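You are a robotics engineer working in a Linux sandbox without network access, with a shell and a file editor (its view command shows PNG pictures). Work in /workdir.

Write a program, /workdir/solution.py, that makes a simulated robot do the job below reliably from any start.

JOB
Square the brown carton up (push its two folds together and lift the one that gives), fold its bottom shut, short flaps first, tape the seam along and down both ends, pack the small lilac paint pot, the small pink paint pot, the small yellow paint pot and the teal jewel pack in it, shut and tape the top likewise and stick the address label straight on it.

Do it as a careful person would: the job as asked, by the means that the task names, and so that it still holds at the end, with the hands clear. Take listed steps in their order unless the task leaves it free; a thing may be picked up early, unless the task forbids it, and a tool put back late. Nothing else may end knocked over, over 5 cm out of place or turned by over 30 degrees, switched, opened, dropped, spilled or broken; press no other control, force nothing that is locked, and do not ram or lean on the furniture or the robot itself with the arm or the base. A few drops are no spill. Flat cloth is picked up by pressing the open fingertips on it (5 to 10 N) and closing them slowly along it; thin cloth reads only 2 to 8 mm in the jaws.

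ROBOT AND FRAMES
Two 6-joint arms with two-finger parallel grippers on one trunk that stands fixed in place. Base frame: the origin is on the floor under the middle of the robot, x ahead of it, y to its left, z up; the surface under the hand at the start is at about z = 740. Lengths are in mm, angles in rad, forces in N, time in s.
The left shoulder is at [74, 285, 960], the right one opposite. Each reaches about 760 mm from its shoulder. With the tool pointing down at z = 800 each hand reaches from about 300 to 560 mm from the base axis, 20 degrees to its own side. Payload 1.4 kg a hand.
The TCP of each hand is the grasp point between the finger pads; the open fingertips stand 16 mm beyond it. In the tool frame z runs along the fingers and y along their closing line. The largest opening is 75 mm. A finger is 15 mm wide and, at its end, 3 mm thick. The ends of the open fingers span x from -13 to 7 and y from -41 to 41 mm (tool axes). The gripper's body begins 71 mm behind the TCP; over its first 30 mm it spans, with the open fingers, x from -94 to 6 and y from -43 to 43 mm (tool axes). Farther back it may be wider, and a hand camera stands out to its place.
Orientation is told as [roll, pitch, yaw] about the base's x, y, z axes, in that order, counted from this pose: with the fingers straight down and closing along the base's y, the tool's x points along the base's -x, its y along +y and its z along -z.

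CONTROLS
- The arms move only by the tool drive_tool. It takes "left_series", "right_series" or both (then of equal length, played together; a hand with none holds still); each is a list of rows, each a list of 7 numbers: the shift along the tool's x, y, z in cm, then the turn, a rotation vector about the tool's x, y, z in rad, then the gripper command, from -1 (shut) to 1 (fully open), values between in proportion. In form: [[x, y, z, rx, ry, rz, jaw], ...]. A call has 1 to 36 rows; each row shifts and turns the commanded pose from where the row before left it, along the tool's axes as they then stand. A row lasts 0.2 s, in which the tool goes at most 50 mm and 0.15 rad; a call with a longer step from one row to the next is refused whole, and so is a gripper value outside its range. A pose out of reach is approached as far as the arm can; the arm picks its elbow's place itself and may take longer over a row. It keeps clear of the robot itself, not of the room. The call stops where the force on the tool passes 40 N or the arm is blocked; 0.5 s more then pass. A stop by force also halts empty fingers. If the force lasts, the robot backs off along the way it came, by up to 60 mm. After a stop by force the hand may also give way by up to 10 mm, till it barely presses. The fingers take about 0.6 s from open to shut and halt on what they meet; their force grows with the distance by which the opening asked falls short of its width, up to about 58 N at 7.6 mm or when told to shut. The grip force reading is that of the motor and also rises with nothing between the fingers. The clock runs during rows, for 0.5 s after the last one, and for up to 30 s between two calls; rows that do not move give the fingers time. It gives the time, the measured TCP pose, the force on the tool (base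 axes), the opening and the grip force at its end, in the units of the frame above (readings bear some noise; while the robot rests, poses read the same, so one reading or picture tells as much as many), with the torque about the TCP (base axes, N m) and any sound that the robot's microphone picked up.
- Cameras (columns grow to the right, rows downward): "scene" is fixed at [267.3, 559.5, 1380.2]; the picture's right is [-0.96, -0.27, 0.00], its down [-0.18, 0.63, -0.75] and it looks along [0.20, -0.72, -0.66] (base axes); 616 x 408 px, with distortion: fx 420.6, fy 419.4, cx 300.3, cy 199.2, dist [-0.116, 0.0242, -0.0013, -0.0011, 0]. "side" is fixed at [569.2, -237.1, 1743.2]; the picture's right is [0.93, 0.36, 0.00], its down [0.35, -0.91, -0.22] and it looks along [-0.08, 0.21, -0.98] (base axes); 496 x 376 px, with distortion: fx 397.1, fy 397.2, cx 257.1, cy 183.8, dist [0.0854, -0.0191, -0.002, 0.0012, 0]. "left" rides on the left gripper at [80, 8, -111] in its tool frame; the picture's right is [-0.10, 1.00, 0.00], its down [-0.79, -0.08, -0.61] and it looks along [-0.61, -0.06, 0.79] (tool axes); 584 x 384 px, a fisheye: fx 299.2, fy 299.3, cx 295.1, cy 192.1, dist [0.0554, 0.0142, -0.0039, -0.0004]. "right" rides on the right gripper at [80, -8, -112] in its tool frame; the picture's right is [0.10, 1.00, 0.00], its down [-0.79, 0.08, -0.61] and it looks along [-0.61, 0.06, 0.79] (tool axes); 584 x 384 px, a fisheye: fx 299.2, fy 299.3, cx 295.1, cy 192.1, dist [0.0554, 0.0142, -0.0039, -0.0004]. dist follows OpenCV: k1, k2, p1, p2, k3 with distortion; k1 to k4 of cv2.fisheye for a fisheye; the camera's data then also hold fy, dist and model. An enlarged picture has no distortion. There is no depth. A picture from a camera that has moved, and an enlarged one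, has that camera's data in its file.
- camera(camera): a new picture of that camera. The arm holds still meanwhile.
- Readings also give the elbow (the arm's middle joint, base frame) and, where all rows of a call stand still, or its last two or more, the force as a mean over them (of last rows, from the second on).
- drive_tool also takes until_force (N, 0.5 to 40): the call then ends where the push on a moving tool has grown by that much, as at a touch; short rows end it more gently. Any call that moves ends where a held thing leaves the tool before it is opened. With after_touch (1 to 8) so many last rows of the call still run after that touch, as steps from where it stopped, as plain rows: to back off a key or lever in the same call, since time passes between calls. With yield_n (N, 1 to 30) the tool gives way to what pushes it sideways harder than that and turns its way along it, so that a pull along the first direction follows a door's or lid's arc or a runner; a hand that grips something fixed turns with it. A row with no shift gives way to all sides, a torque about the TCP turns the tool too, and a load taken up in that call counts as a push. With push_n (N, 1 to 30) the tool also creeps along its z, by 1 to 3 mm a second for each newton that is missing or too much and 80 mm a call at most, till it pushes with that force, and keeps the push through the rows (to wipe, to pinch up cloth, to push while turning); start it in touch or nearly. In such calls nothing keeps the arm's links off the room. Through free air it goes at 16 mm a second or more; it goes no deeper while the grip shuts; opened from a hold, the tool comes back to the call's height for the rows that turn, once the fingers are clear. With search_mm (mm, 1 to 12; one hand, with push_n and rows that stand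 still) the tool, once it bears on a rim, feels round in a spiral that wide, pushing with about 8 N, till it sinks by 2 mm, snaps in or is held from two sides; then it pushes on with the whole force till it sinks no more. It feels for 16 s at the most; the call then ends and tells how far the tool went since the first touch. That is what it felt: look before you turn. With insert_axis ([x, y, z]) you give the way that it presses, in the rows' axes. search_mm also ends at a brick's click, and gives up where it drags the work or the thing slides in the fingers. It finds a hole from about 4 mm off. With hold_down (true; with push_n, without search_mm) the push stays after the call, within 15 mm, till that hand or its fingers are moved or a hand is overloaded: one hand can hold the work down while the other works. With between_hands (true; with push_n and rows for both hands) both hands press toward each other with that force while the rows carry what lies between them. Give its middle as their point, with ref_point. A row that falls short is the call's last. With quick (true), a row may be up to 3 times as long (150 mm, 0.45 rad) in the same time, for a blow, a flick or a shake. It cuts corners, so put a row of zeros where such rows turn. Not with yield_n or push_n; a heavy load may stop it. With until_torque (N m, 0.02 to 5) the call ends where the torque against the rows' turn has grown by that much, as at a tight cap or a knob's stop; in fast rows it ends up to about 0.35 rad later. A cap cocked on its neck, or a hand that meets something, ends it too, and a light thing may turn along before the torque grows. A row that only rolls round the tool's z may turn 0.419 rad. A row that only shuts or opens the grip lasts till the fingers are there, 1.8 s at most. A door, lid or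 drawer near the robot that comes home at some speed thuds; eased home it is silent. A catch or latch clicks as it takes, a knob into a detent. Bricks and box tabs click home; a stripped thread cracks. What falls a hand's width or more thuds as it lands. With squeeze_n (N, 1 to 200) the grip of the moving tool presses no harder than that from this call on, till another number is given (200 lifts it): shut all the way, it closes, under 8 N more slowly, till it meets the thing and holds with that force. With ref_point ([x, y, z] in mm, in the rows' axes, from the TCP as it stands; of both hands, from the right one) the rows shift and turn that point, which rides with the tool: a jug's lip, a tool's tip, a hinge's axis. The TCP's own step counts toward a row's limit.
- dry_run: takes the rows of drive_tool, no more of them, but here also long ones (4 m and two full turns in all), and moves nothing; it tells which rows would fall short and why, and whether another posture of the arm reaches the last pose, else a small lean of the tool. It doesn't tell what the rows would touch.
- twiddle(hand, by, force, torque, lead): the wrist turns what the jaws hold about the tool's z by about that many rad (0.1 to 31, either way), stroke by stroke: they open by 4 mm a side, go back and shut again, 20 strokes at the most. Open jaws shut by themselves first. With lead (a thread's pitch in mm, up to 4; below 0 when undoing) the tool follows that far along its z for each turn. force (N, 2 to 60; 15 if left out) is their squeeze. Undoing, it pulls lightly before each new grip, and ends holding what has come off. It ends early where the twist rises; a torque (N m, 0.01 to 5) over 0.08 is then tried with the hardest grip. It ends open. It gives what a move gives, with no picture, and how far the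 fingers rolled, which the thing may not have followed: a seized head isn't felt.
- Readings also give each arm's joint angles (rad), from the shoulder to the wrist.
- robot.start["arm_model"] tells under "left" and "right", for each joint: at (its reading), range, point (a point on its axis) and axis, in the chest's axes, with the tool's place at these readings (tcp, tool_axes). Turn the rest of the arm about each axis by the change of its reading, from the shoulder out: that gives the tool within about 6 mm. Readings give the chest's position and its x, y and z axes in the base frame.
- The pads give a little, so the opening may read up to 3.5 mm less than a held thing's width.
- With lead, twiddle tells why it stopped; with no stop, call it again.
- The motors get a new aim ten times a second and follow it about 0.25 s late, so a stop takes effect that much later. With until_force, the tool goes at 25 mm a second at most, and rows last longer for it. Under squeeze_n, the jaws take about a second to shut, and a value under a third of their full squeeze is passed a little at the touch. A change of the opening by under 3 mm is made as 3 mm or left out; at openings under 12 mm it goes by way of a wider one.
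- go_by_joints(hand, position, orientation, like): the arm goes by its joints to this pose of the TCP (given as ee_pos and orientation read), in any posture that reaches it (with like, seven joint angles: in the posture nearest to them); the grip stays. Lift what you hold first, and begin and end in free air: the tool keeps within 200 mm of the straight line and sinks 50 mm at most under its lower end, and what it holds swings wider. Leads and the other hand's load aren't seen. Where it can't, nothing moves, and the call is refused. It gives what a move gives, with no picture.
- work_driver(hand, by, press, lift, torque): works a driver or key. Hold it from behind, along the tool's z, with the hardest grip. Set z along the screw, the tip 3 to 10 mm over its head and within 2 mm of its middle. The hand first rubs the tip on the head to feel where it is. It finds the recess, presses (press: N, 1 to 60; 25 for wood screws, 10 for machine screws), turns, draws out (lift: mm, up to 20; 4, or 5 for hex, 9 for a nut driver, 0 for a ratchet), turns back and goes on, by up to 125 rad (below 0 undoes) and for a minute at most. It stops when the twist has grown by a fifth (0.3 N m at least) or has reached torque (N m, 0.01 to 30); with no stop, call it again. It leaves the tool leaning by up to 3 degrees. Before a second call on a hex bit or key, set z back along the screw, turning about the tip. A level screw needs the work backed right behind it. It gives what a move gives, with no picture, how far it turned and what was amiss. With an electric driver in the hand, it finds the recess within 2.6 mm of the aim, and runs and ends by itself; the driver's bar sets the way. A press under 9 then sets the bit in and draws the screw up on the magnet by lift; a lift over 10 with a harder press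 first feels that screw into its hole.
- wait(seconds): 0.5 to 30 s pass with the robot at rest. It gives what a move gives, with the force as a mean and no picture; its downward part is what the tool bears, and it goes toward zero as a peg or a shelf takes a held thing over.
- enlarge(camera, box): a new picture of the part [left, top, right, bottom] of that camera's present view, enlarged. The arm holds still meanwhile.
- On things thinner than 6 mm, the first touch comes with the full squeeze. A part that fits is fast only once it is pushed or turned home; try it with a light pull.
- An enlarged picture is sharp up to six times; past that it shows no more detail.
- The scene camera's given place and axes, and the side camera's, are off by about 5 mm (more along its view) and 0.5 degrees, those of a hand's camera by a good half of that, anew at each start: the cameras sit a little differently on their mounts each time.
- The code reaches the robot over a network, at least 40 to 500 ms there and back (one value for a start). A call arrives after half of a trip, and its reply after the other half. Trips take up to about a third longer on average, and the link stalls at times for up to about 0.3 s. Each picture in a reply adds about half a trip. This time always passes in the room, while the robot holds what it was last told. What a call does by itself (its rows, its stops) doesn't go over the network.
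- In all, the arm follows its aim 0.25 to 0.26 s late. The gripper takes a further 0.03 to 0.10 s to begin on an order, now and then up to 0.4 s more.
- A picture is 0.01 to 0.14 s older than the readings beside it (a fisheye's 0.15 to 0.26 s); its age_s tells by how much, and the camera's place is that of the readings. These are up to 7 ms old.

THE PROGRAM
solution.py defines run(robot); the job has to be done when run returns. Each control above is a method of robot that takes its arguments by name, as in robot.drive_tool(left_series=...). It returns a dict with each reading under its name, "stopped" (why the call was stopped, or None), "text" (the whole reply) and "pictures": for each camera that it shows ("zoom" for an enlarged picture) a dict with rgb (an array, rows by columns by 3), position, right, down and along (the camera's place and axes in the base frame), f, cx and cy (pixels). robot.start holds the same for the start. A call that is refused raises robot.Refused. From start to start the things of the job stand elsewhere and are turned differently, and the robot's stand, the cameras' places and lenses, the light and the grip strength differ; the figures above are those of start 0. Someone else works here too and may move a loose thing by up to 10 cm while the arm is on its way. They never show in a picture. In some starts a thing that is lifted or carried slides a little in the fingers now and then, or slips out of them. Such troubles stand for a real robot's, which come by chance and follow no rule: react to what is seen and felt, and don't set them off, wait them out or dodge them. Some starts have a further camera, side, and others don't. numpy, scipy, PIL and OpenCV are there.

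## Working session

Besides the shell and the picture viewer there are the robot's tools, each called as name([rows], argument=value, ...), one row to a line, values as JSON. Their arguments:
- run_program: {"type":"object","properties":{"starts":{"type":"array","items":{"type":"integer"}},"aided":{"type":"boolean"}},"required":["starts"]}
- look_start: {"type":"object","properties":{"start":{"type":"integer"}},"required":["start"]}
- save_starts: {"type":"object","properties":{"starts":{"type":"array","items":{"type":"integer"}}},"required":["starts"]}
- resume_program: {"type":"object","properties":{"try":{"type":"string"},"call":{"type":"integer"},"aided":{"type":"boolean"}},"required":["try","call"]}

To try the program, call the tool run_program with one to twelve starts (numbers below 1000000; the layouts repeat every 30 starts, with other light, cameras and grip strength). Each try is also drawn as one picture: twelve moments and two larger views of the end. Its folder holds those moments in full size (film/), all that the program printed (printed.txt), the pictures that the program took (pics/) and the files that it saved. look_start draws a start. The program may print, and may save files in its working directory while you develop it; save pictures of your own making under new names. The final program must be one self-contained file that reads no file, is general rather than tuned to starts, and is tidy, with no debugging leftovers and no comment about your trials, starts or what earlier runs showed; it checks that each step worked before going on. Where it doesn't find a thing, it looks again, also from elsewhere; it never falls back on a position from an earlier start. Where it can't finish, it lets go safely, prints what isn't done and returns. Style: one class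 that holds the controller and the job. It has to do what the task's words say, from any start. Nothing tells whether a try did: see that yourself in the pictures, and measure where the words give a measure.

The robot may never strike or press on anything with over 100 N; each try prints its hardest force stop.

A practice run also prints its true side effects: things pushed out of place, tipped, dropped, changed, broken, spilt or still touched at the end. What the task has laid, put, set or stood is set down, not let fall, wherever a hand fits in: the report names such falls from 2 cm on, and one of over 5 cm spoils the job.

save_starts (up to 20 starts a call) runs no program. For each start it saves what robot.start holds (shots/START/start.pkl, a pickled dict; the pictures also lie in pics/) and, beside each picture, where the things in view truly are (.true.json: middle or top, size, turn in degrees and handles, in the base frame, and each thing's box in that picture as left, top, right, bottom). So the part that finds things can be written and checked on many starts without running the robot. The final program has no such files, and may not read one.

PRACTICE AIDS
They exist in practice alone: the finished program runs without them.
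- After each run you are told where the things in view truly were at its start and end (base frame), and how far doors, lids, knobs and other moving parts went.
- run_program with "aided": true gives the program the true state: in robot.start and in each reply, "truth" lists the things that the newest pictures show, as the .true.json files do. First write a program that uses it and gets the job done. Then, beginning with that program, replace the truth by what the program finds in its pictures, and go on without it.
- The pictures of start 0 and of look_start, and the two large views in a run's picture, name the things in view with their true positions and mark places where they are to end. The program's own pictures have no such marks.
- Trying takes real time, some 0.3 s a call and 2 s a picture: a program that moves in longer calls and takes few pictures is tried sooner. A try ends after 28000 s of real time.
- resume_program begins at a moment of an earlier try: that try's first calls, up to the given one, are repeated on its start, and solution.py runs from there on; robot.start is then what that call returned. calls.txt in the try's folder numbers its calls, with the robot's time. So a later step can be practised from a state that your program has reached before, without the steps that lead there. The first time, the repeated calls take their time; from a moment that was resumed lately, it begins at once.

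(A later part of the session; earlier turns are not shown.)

View /workdir/v/r133_top.png

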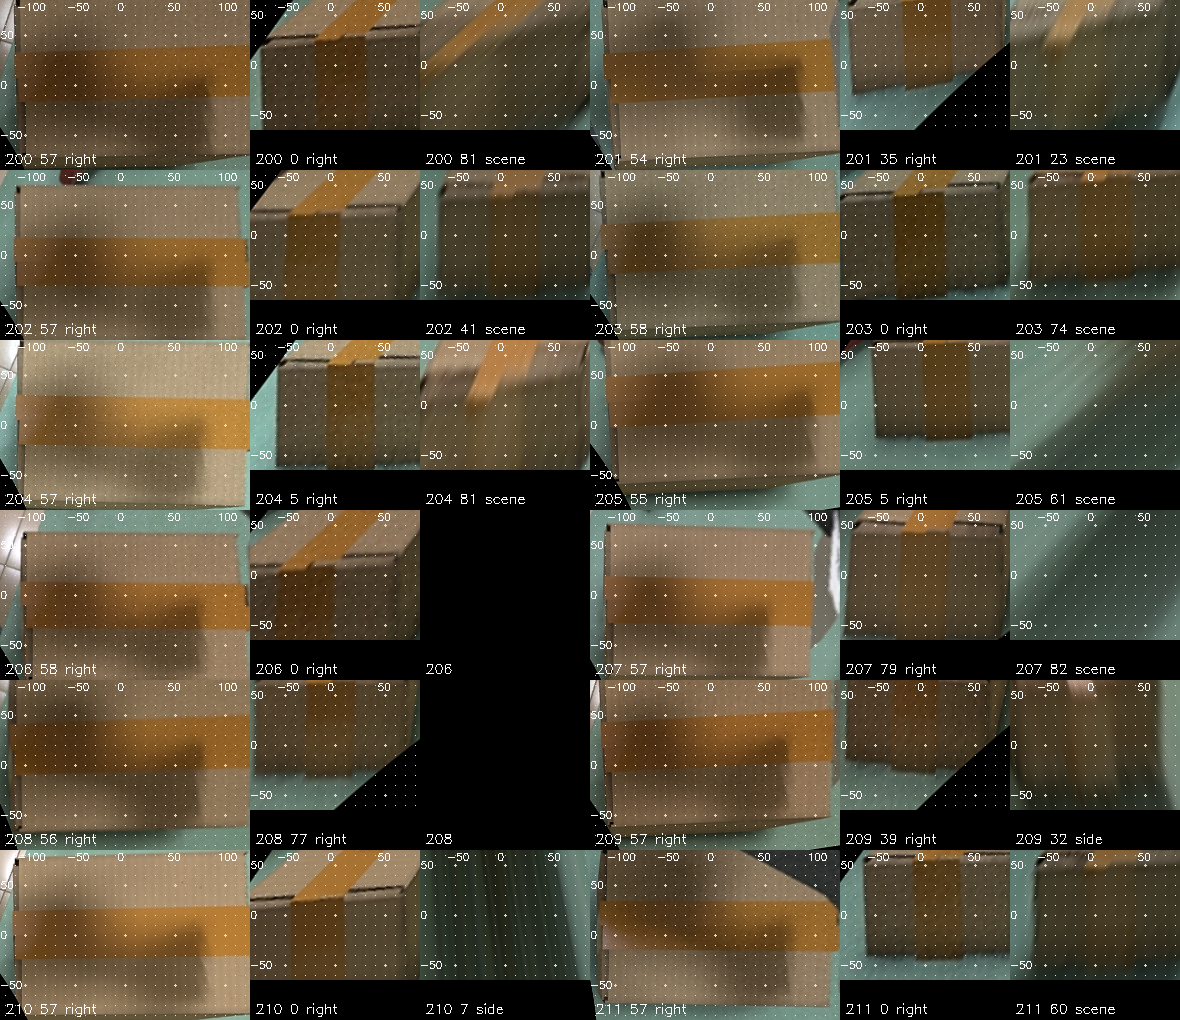

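View /workdir/v/r133_far.png

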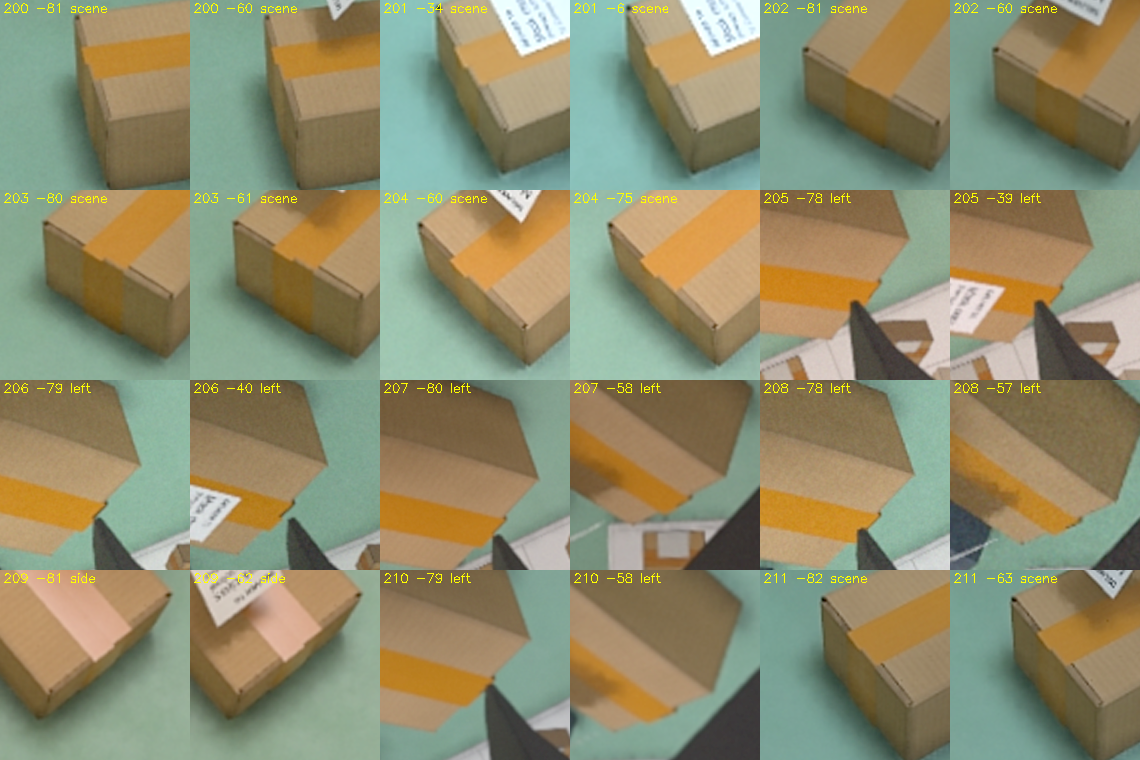

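View /workdir/v/r133_bottom.png

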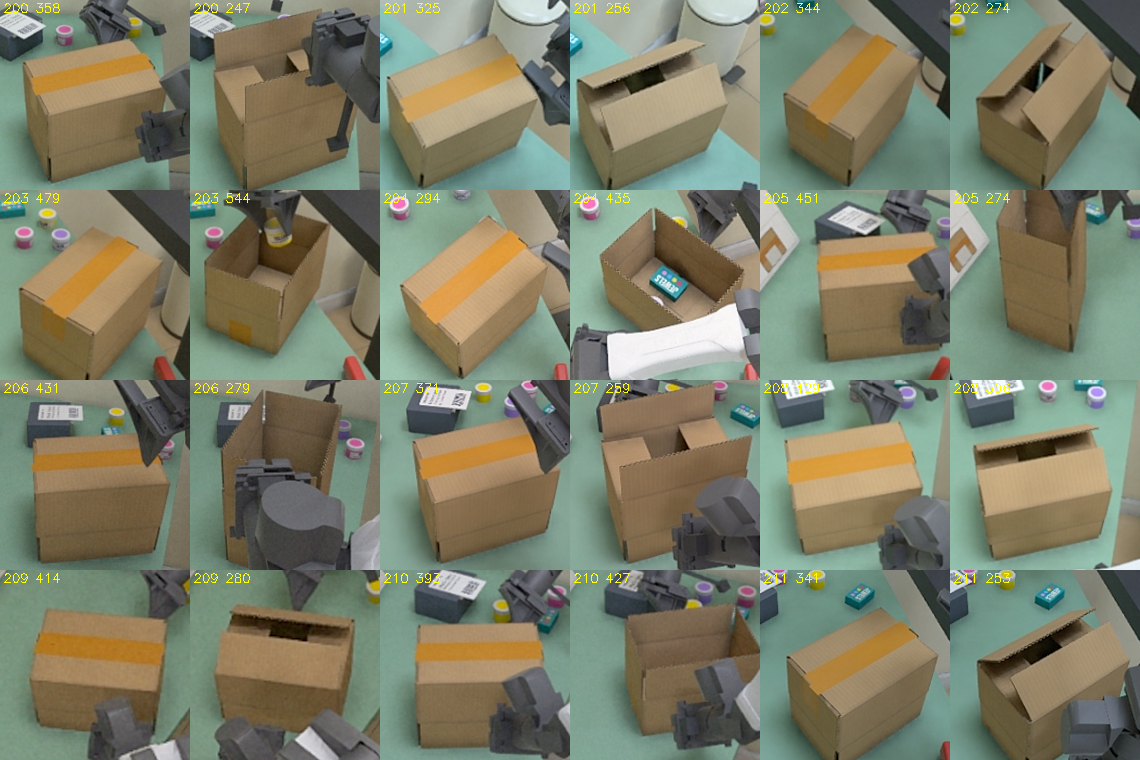

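```bash
cd /workdir/runs; for s in 201 205; do echo == $s; cat 133_start$s/printed.txt | tail -30; grep -n -i -E "stop|force" 133_start$s/calls.txt | head -20; done; head -5 133_start201/calls.txt; ls 133_start201/film; cmp 133_start201/solution.py ../solution.py && echo same
```

```text
== 201
The parcel is packed, taped and labelled.
== 205
The parcel is packed, taped and labelled.
1 0.8 s go_by_joints
2 1.7 s go_by_joints
3 3.8 s drive_tool
4 4.0 s camera
5 4.2 s camera
00_0s.png
01_300s.png
02_661s.png
03_818s.png
04_905s.png
05_1005s.png
06_1100s.png
07_1157s.png
08_1269s.png
09_1314s.png
10_1397s.png
11_1435s.png
same
```

```bash
cd /workdir/v; python3 - <<'E'
import cv2, numpy as np
ims=[]
for n in range(200,212):
    im=cv2.imread(f'../runs/133_start{n}/film.png'); 
    ims.append(im)
print(ims[0].shape)
E
```

```text
(1000, 1280, 3)
```

View /workdir/runs/133_start201/film.png

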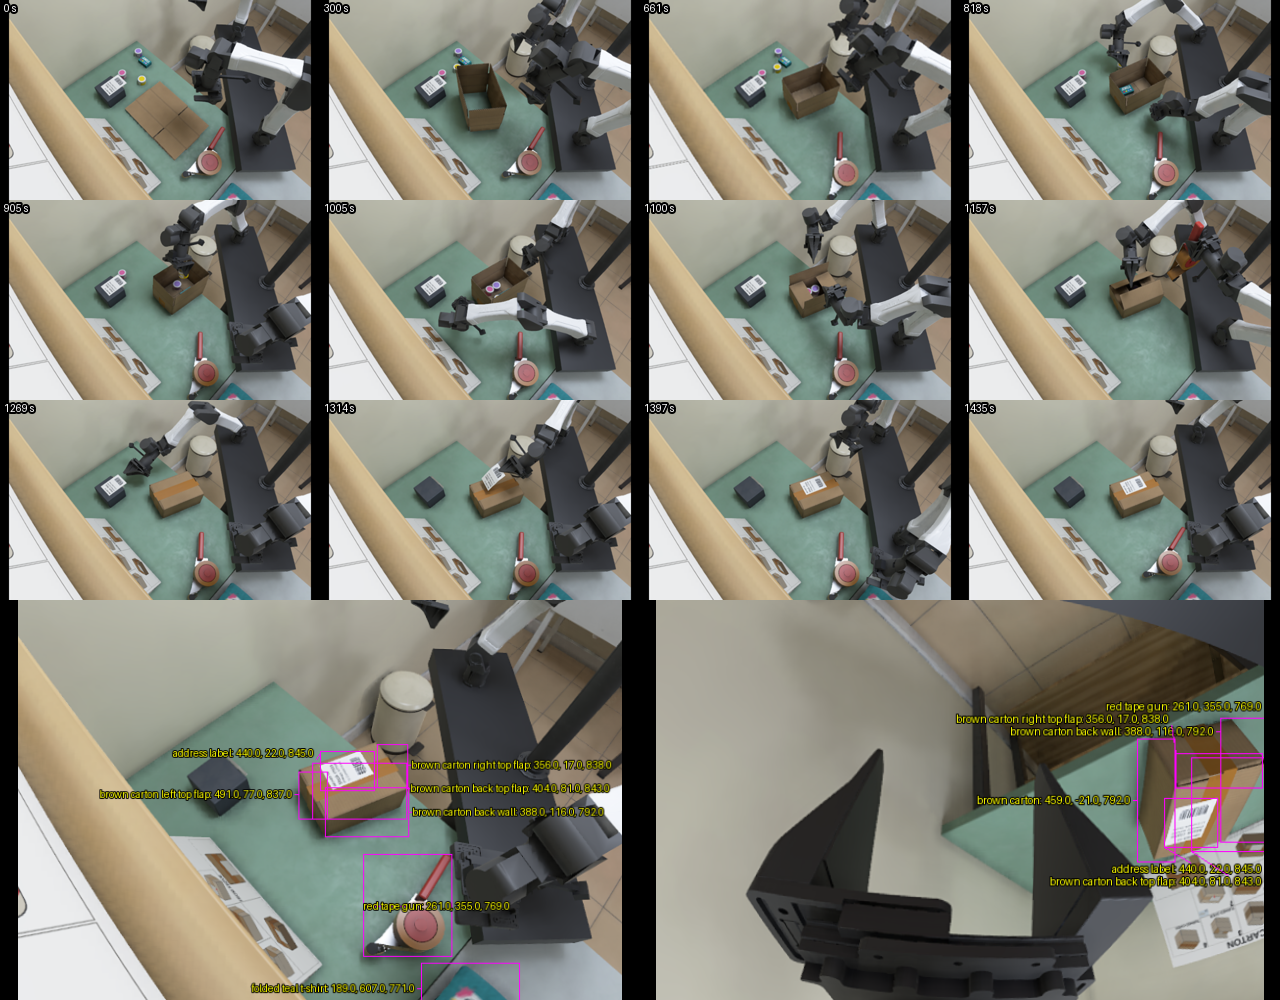

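View /workdir/runs/133_start205/film.png

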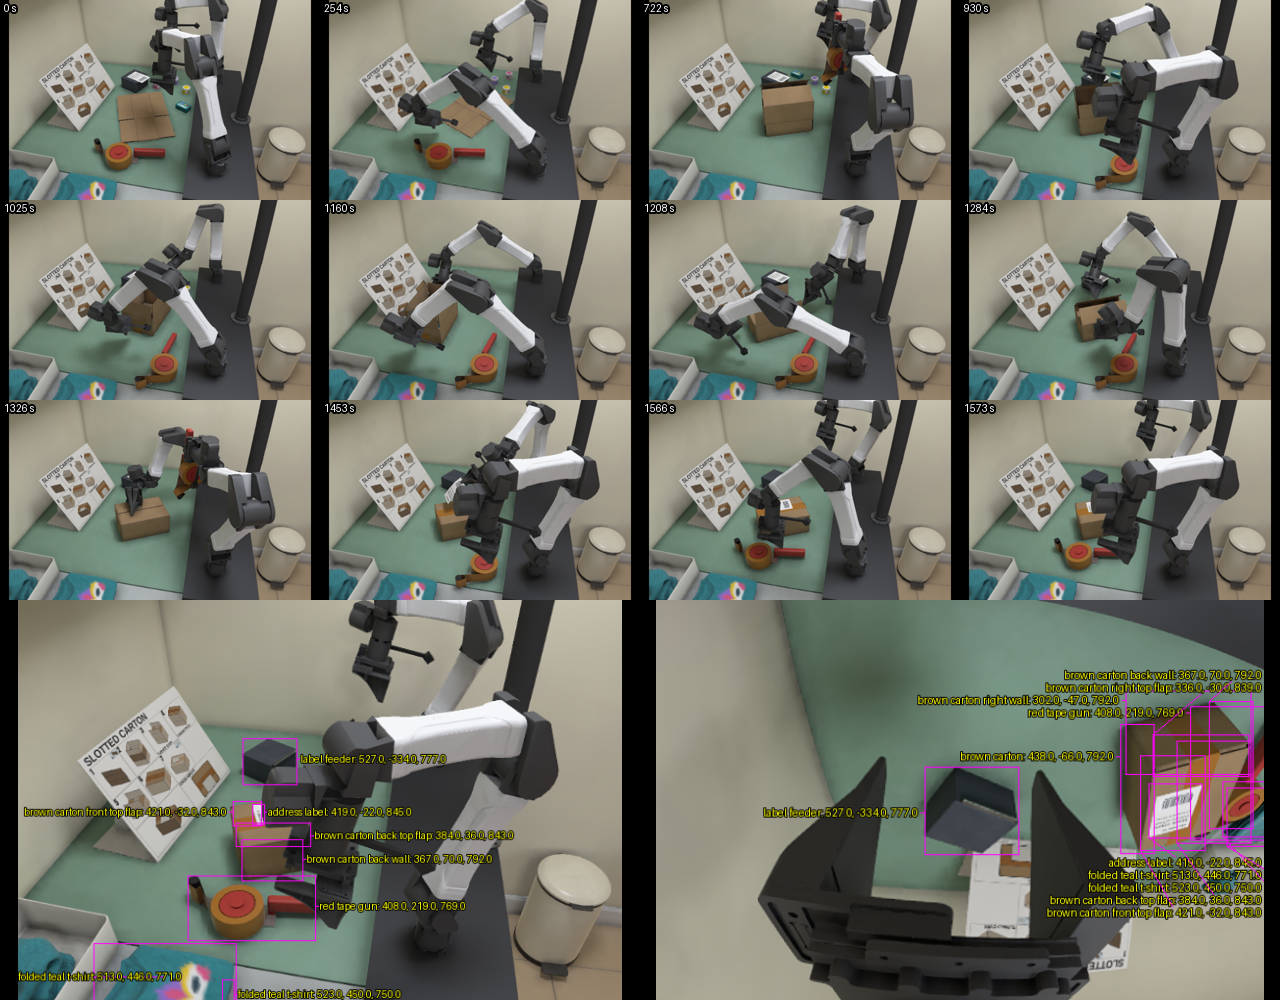

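run_program(starts=[225])

```text
start 225: the program ran to its end; ended at 1486 s after 709 calls; force stops 0; side effects: none; picture: runs/134_start225/film.png
truly, at the start (base frame, mm): brown carton middle [283.0, 416.0, 742.0], turned -43.0 degrees; small lilac paint pot middle [522.0, 222.0, 759.0], turned 163.0 degrees; brown carton inside top [253.0, 384.0, 818.0], turned -43.0 degrees; small pink paint pot middle [722.0, 110.0, 759.0], turned 147.0 degrees; small yellow paint pot middle [487.0, 136.0, 759.0], turned -35.0 degrees; teal jewel pack middle [614.0, 128.0, 753.0], turned 94.0 degrees; address label middle [648.0, 282.0, 815.0], turned -30.0 degrees; brown carton left wall middle [258.0, 440.0, 748.0], turned to 2.0 degrees (shut 90.0, open 0.0); brown carton front bottom flap middle [223.0, 351.0, 742.0], turned to 0.0 degrees (shut 90.0, open 0.0); brown carton left bottom flap middle [200.0, 378.0, 748.0], turned to 0.0 degrees (shut 90.0, open 0.0); brown carton back wall middle [394.0, 315.0, 751.0], turned to 178.0 degrees (shut 90.0, open 0.0); brown carton left top flap middle [315.0, 503.0, 748.0], turned to 0.0 degrees (shut 90.0, open 0.0); brown carton front top flap middle [344.0, 482.0, 742.0], turned to 0.0 degrees (shut 90.0, open 0.0); brown carton back bottom flap middle [334.0, 250.0, 751.0], turned to 0.0 degrees (shut 90.0, open 0.0); brown carton back top flap middle [454.0, 381.0, 751.0], turned to 0.0 degrees (shut 90.0, open 0.0); brown carton right bottom flap middle [363.0, 229.0, 744.0], turned to -0.0 degrees (shut 90.0, open 0.0)
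truly, at the end (base frame, mm): brown carton middle [511.0, 111.0, 742.0], turned -10.0 degrees; small lilac paint pot middle [497.0, 521.0, 759.0], turned -162.0 degrees; brown carton inside top [503.0, 67.0, 818.0], turned -10.0 degrees; small pink paint pot middle [238.0, 521.0, 759.0], turned 154.0 degrees; small yellow paint pot middle [375.0, 640.0, 759.0], turned 41.0 degrees; teal jewel pack middle [484.0, 632.0, 753.0], turned -142.0 degrees; address label middle [649.0, 282.0, 815.0], turned -30.0 degrees; brown carton left top flap middle [420.0, 213.0, 819.0], turned to 1.2 degrees (shut 90.0, open 0.0); red tape gun middle [194.0, 639.0, 769.0], turned 53.0 degrees; brown carton left wall middle [405.0, 129.0, 819.0], turned to 86.7 degrees (shut 90.0, open 0.0); brown carton back top flap middle [534.0, 197.0, 895.0], turned to 0.7 degrees (shut 90.0, open 0.0); brown carton left bottom flap middle [391.0, 45.0, 819.0], turned to 1.0 degrees (shut 90.0, open 0.0); brown carton back bottom flap middle [504.0, 22.0, 895.0], turned to -0.4 degrees (shut 90.0, open 0.0); brown carton back wall middle [519.0, 110.0, 895.0], turned to 93.3 degrees (shut 90.0, open 0.0)
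truly, parts that move: brown carton left wall turns from 90 (shut) to 0 (open) degrees: 2 at the start, 2 to 135 on the way, 86.7 at the end; brown carton front bottom flap turns from 90 (shut) to 0 (open) degrees: 0 at the start, 0 to 1.2 on the way, 1.2 at the end; brown carton left bottom flap turns from 90 (shut) to 0 (open) degrees: 0 at the start, 0 to 3.7 on the way, 1 at the end; brown carton back wall turns from 90 (shut) to 0 (open) degrees: 178 at the start, 45 to 178 on the way, 93.3 at the end; brown carton left top flap turns from 90 (shut) to 0 (open) degrees: 0 at the start, -0.1 to 1.6 on the way, 1.2 at the end; brown carton front top flap turns from 90 (shut) to 0 (open) degrees: 0 at the start, 0 to 3.4 on the way, 1.2 at the end; brown carton back bottom flap turns from 90 (shut) to 0 (open) degrees: 0 at the start, -6.9 to 0.5 on the way, -0.4 at the end; brown carton back top flap turns from 90 (shut) to 0 (open) degrees: 0 at the start, -1.2 to 1.2 on the way, 0.7 at the end
Trying to square the carton up: the carton is not to be seen
Trying to shut and tape the bottom: the hands cannot get at the carton
Trying to shut and tape the bottom: the hands cannot get at the carton
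Trying to shut and tape the bottom: the hands cannot get at the carton
Not done: shut and tape the bottom, turn the carton over, pack the goods, shut and tape the top, stick the label on, put the tape gun back
```

View /workdir/runs/134_start225/film.png

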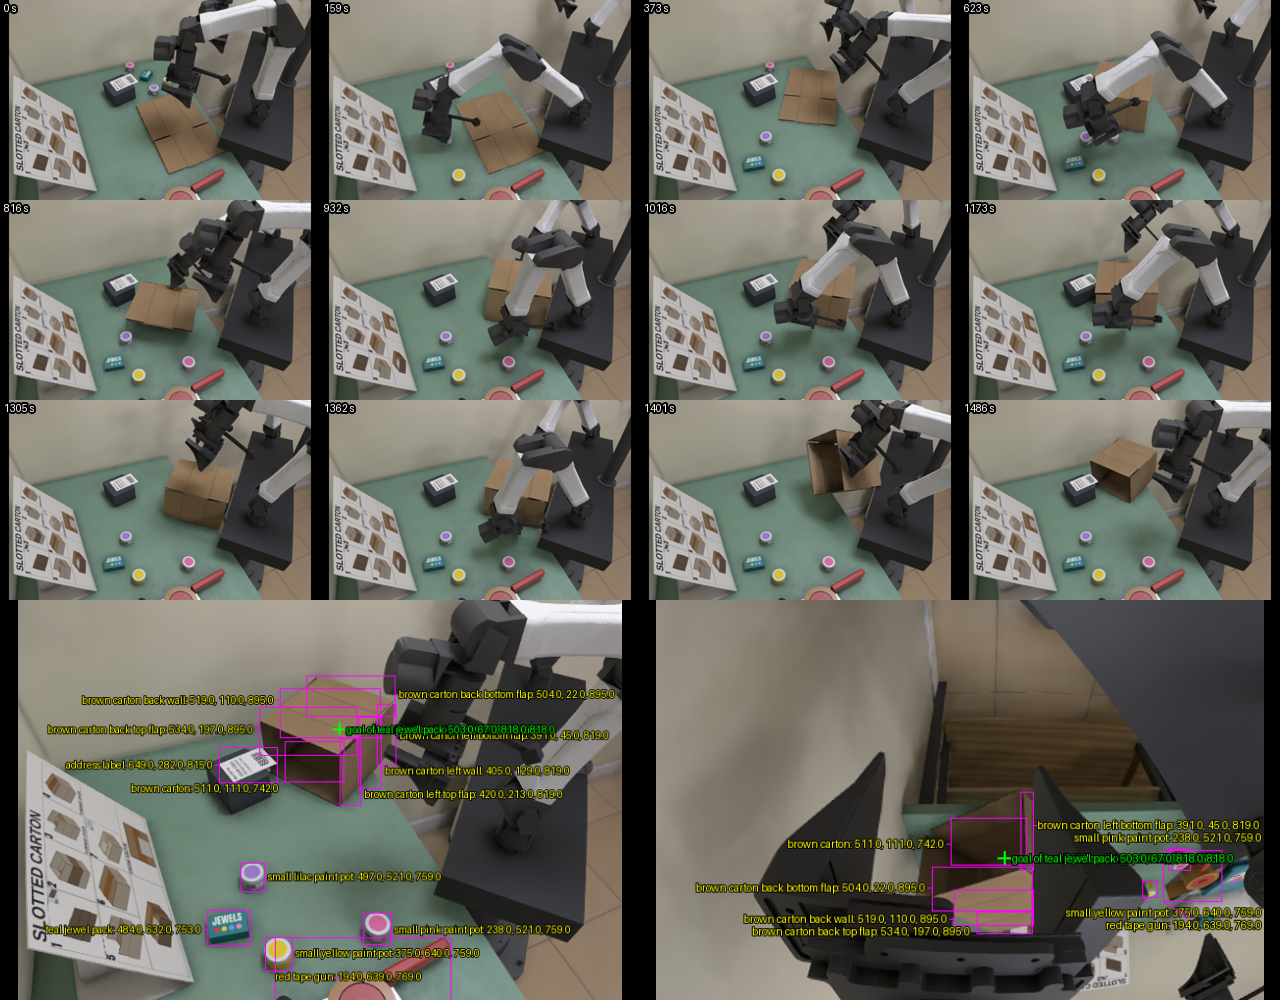

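```bash
cd /workdir; cmp solution.py runs/134_start225/solution.py && cmp solution.py v/final_133.py && echo same; python3 -m py_compile solution.py && echo ok; grep -n -E "open\(|imwrite|imread|pickle|truth|\.save|np\.load" solution.py | head; grep -n "^class \|^def run\|^import\|^from" solution.py
```

```text
same
ok
7:import contextlib
8:import itertools
9:import math
10:from collections import namedtuple
12:import cv2
13:import numpy as np
14:from scipy import ndimage, optimize, sparse, spatial
15:from scipy.spatial.transform import Rotation
352:class Trouble(Exception):
356:class HeldUp(Trouble):
360:class Slipped(Trouble):
681:class Packer:
2739:def run(robot):
```

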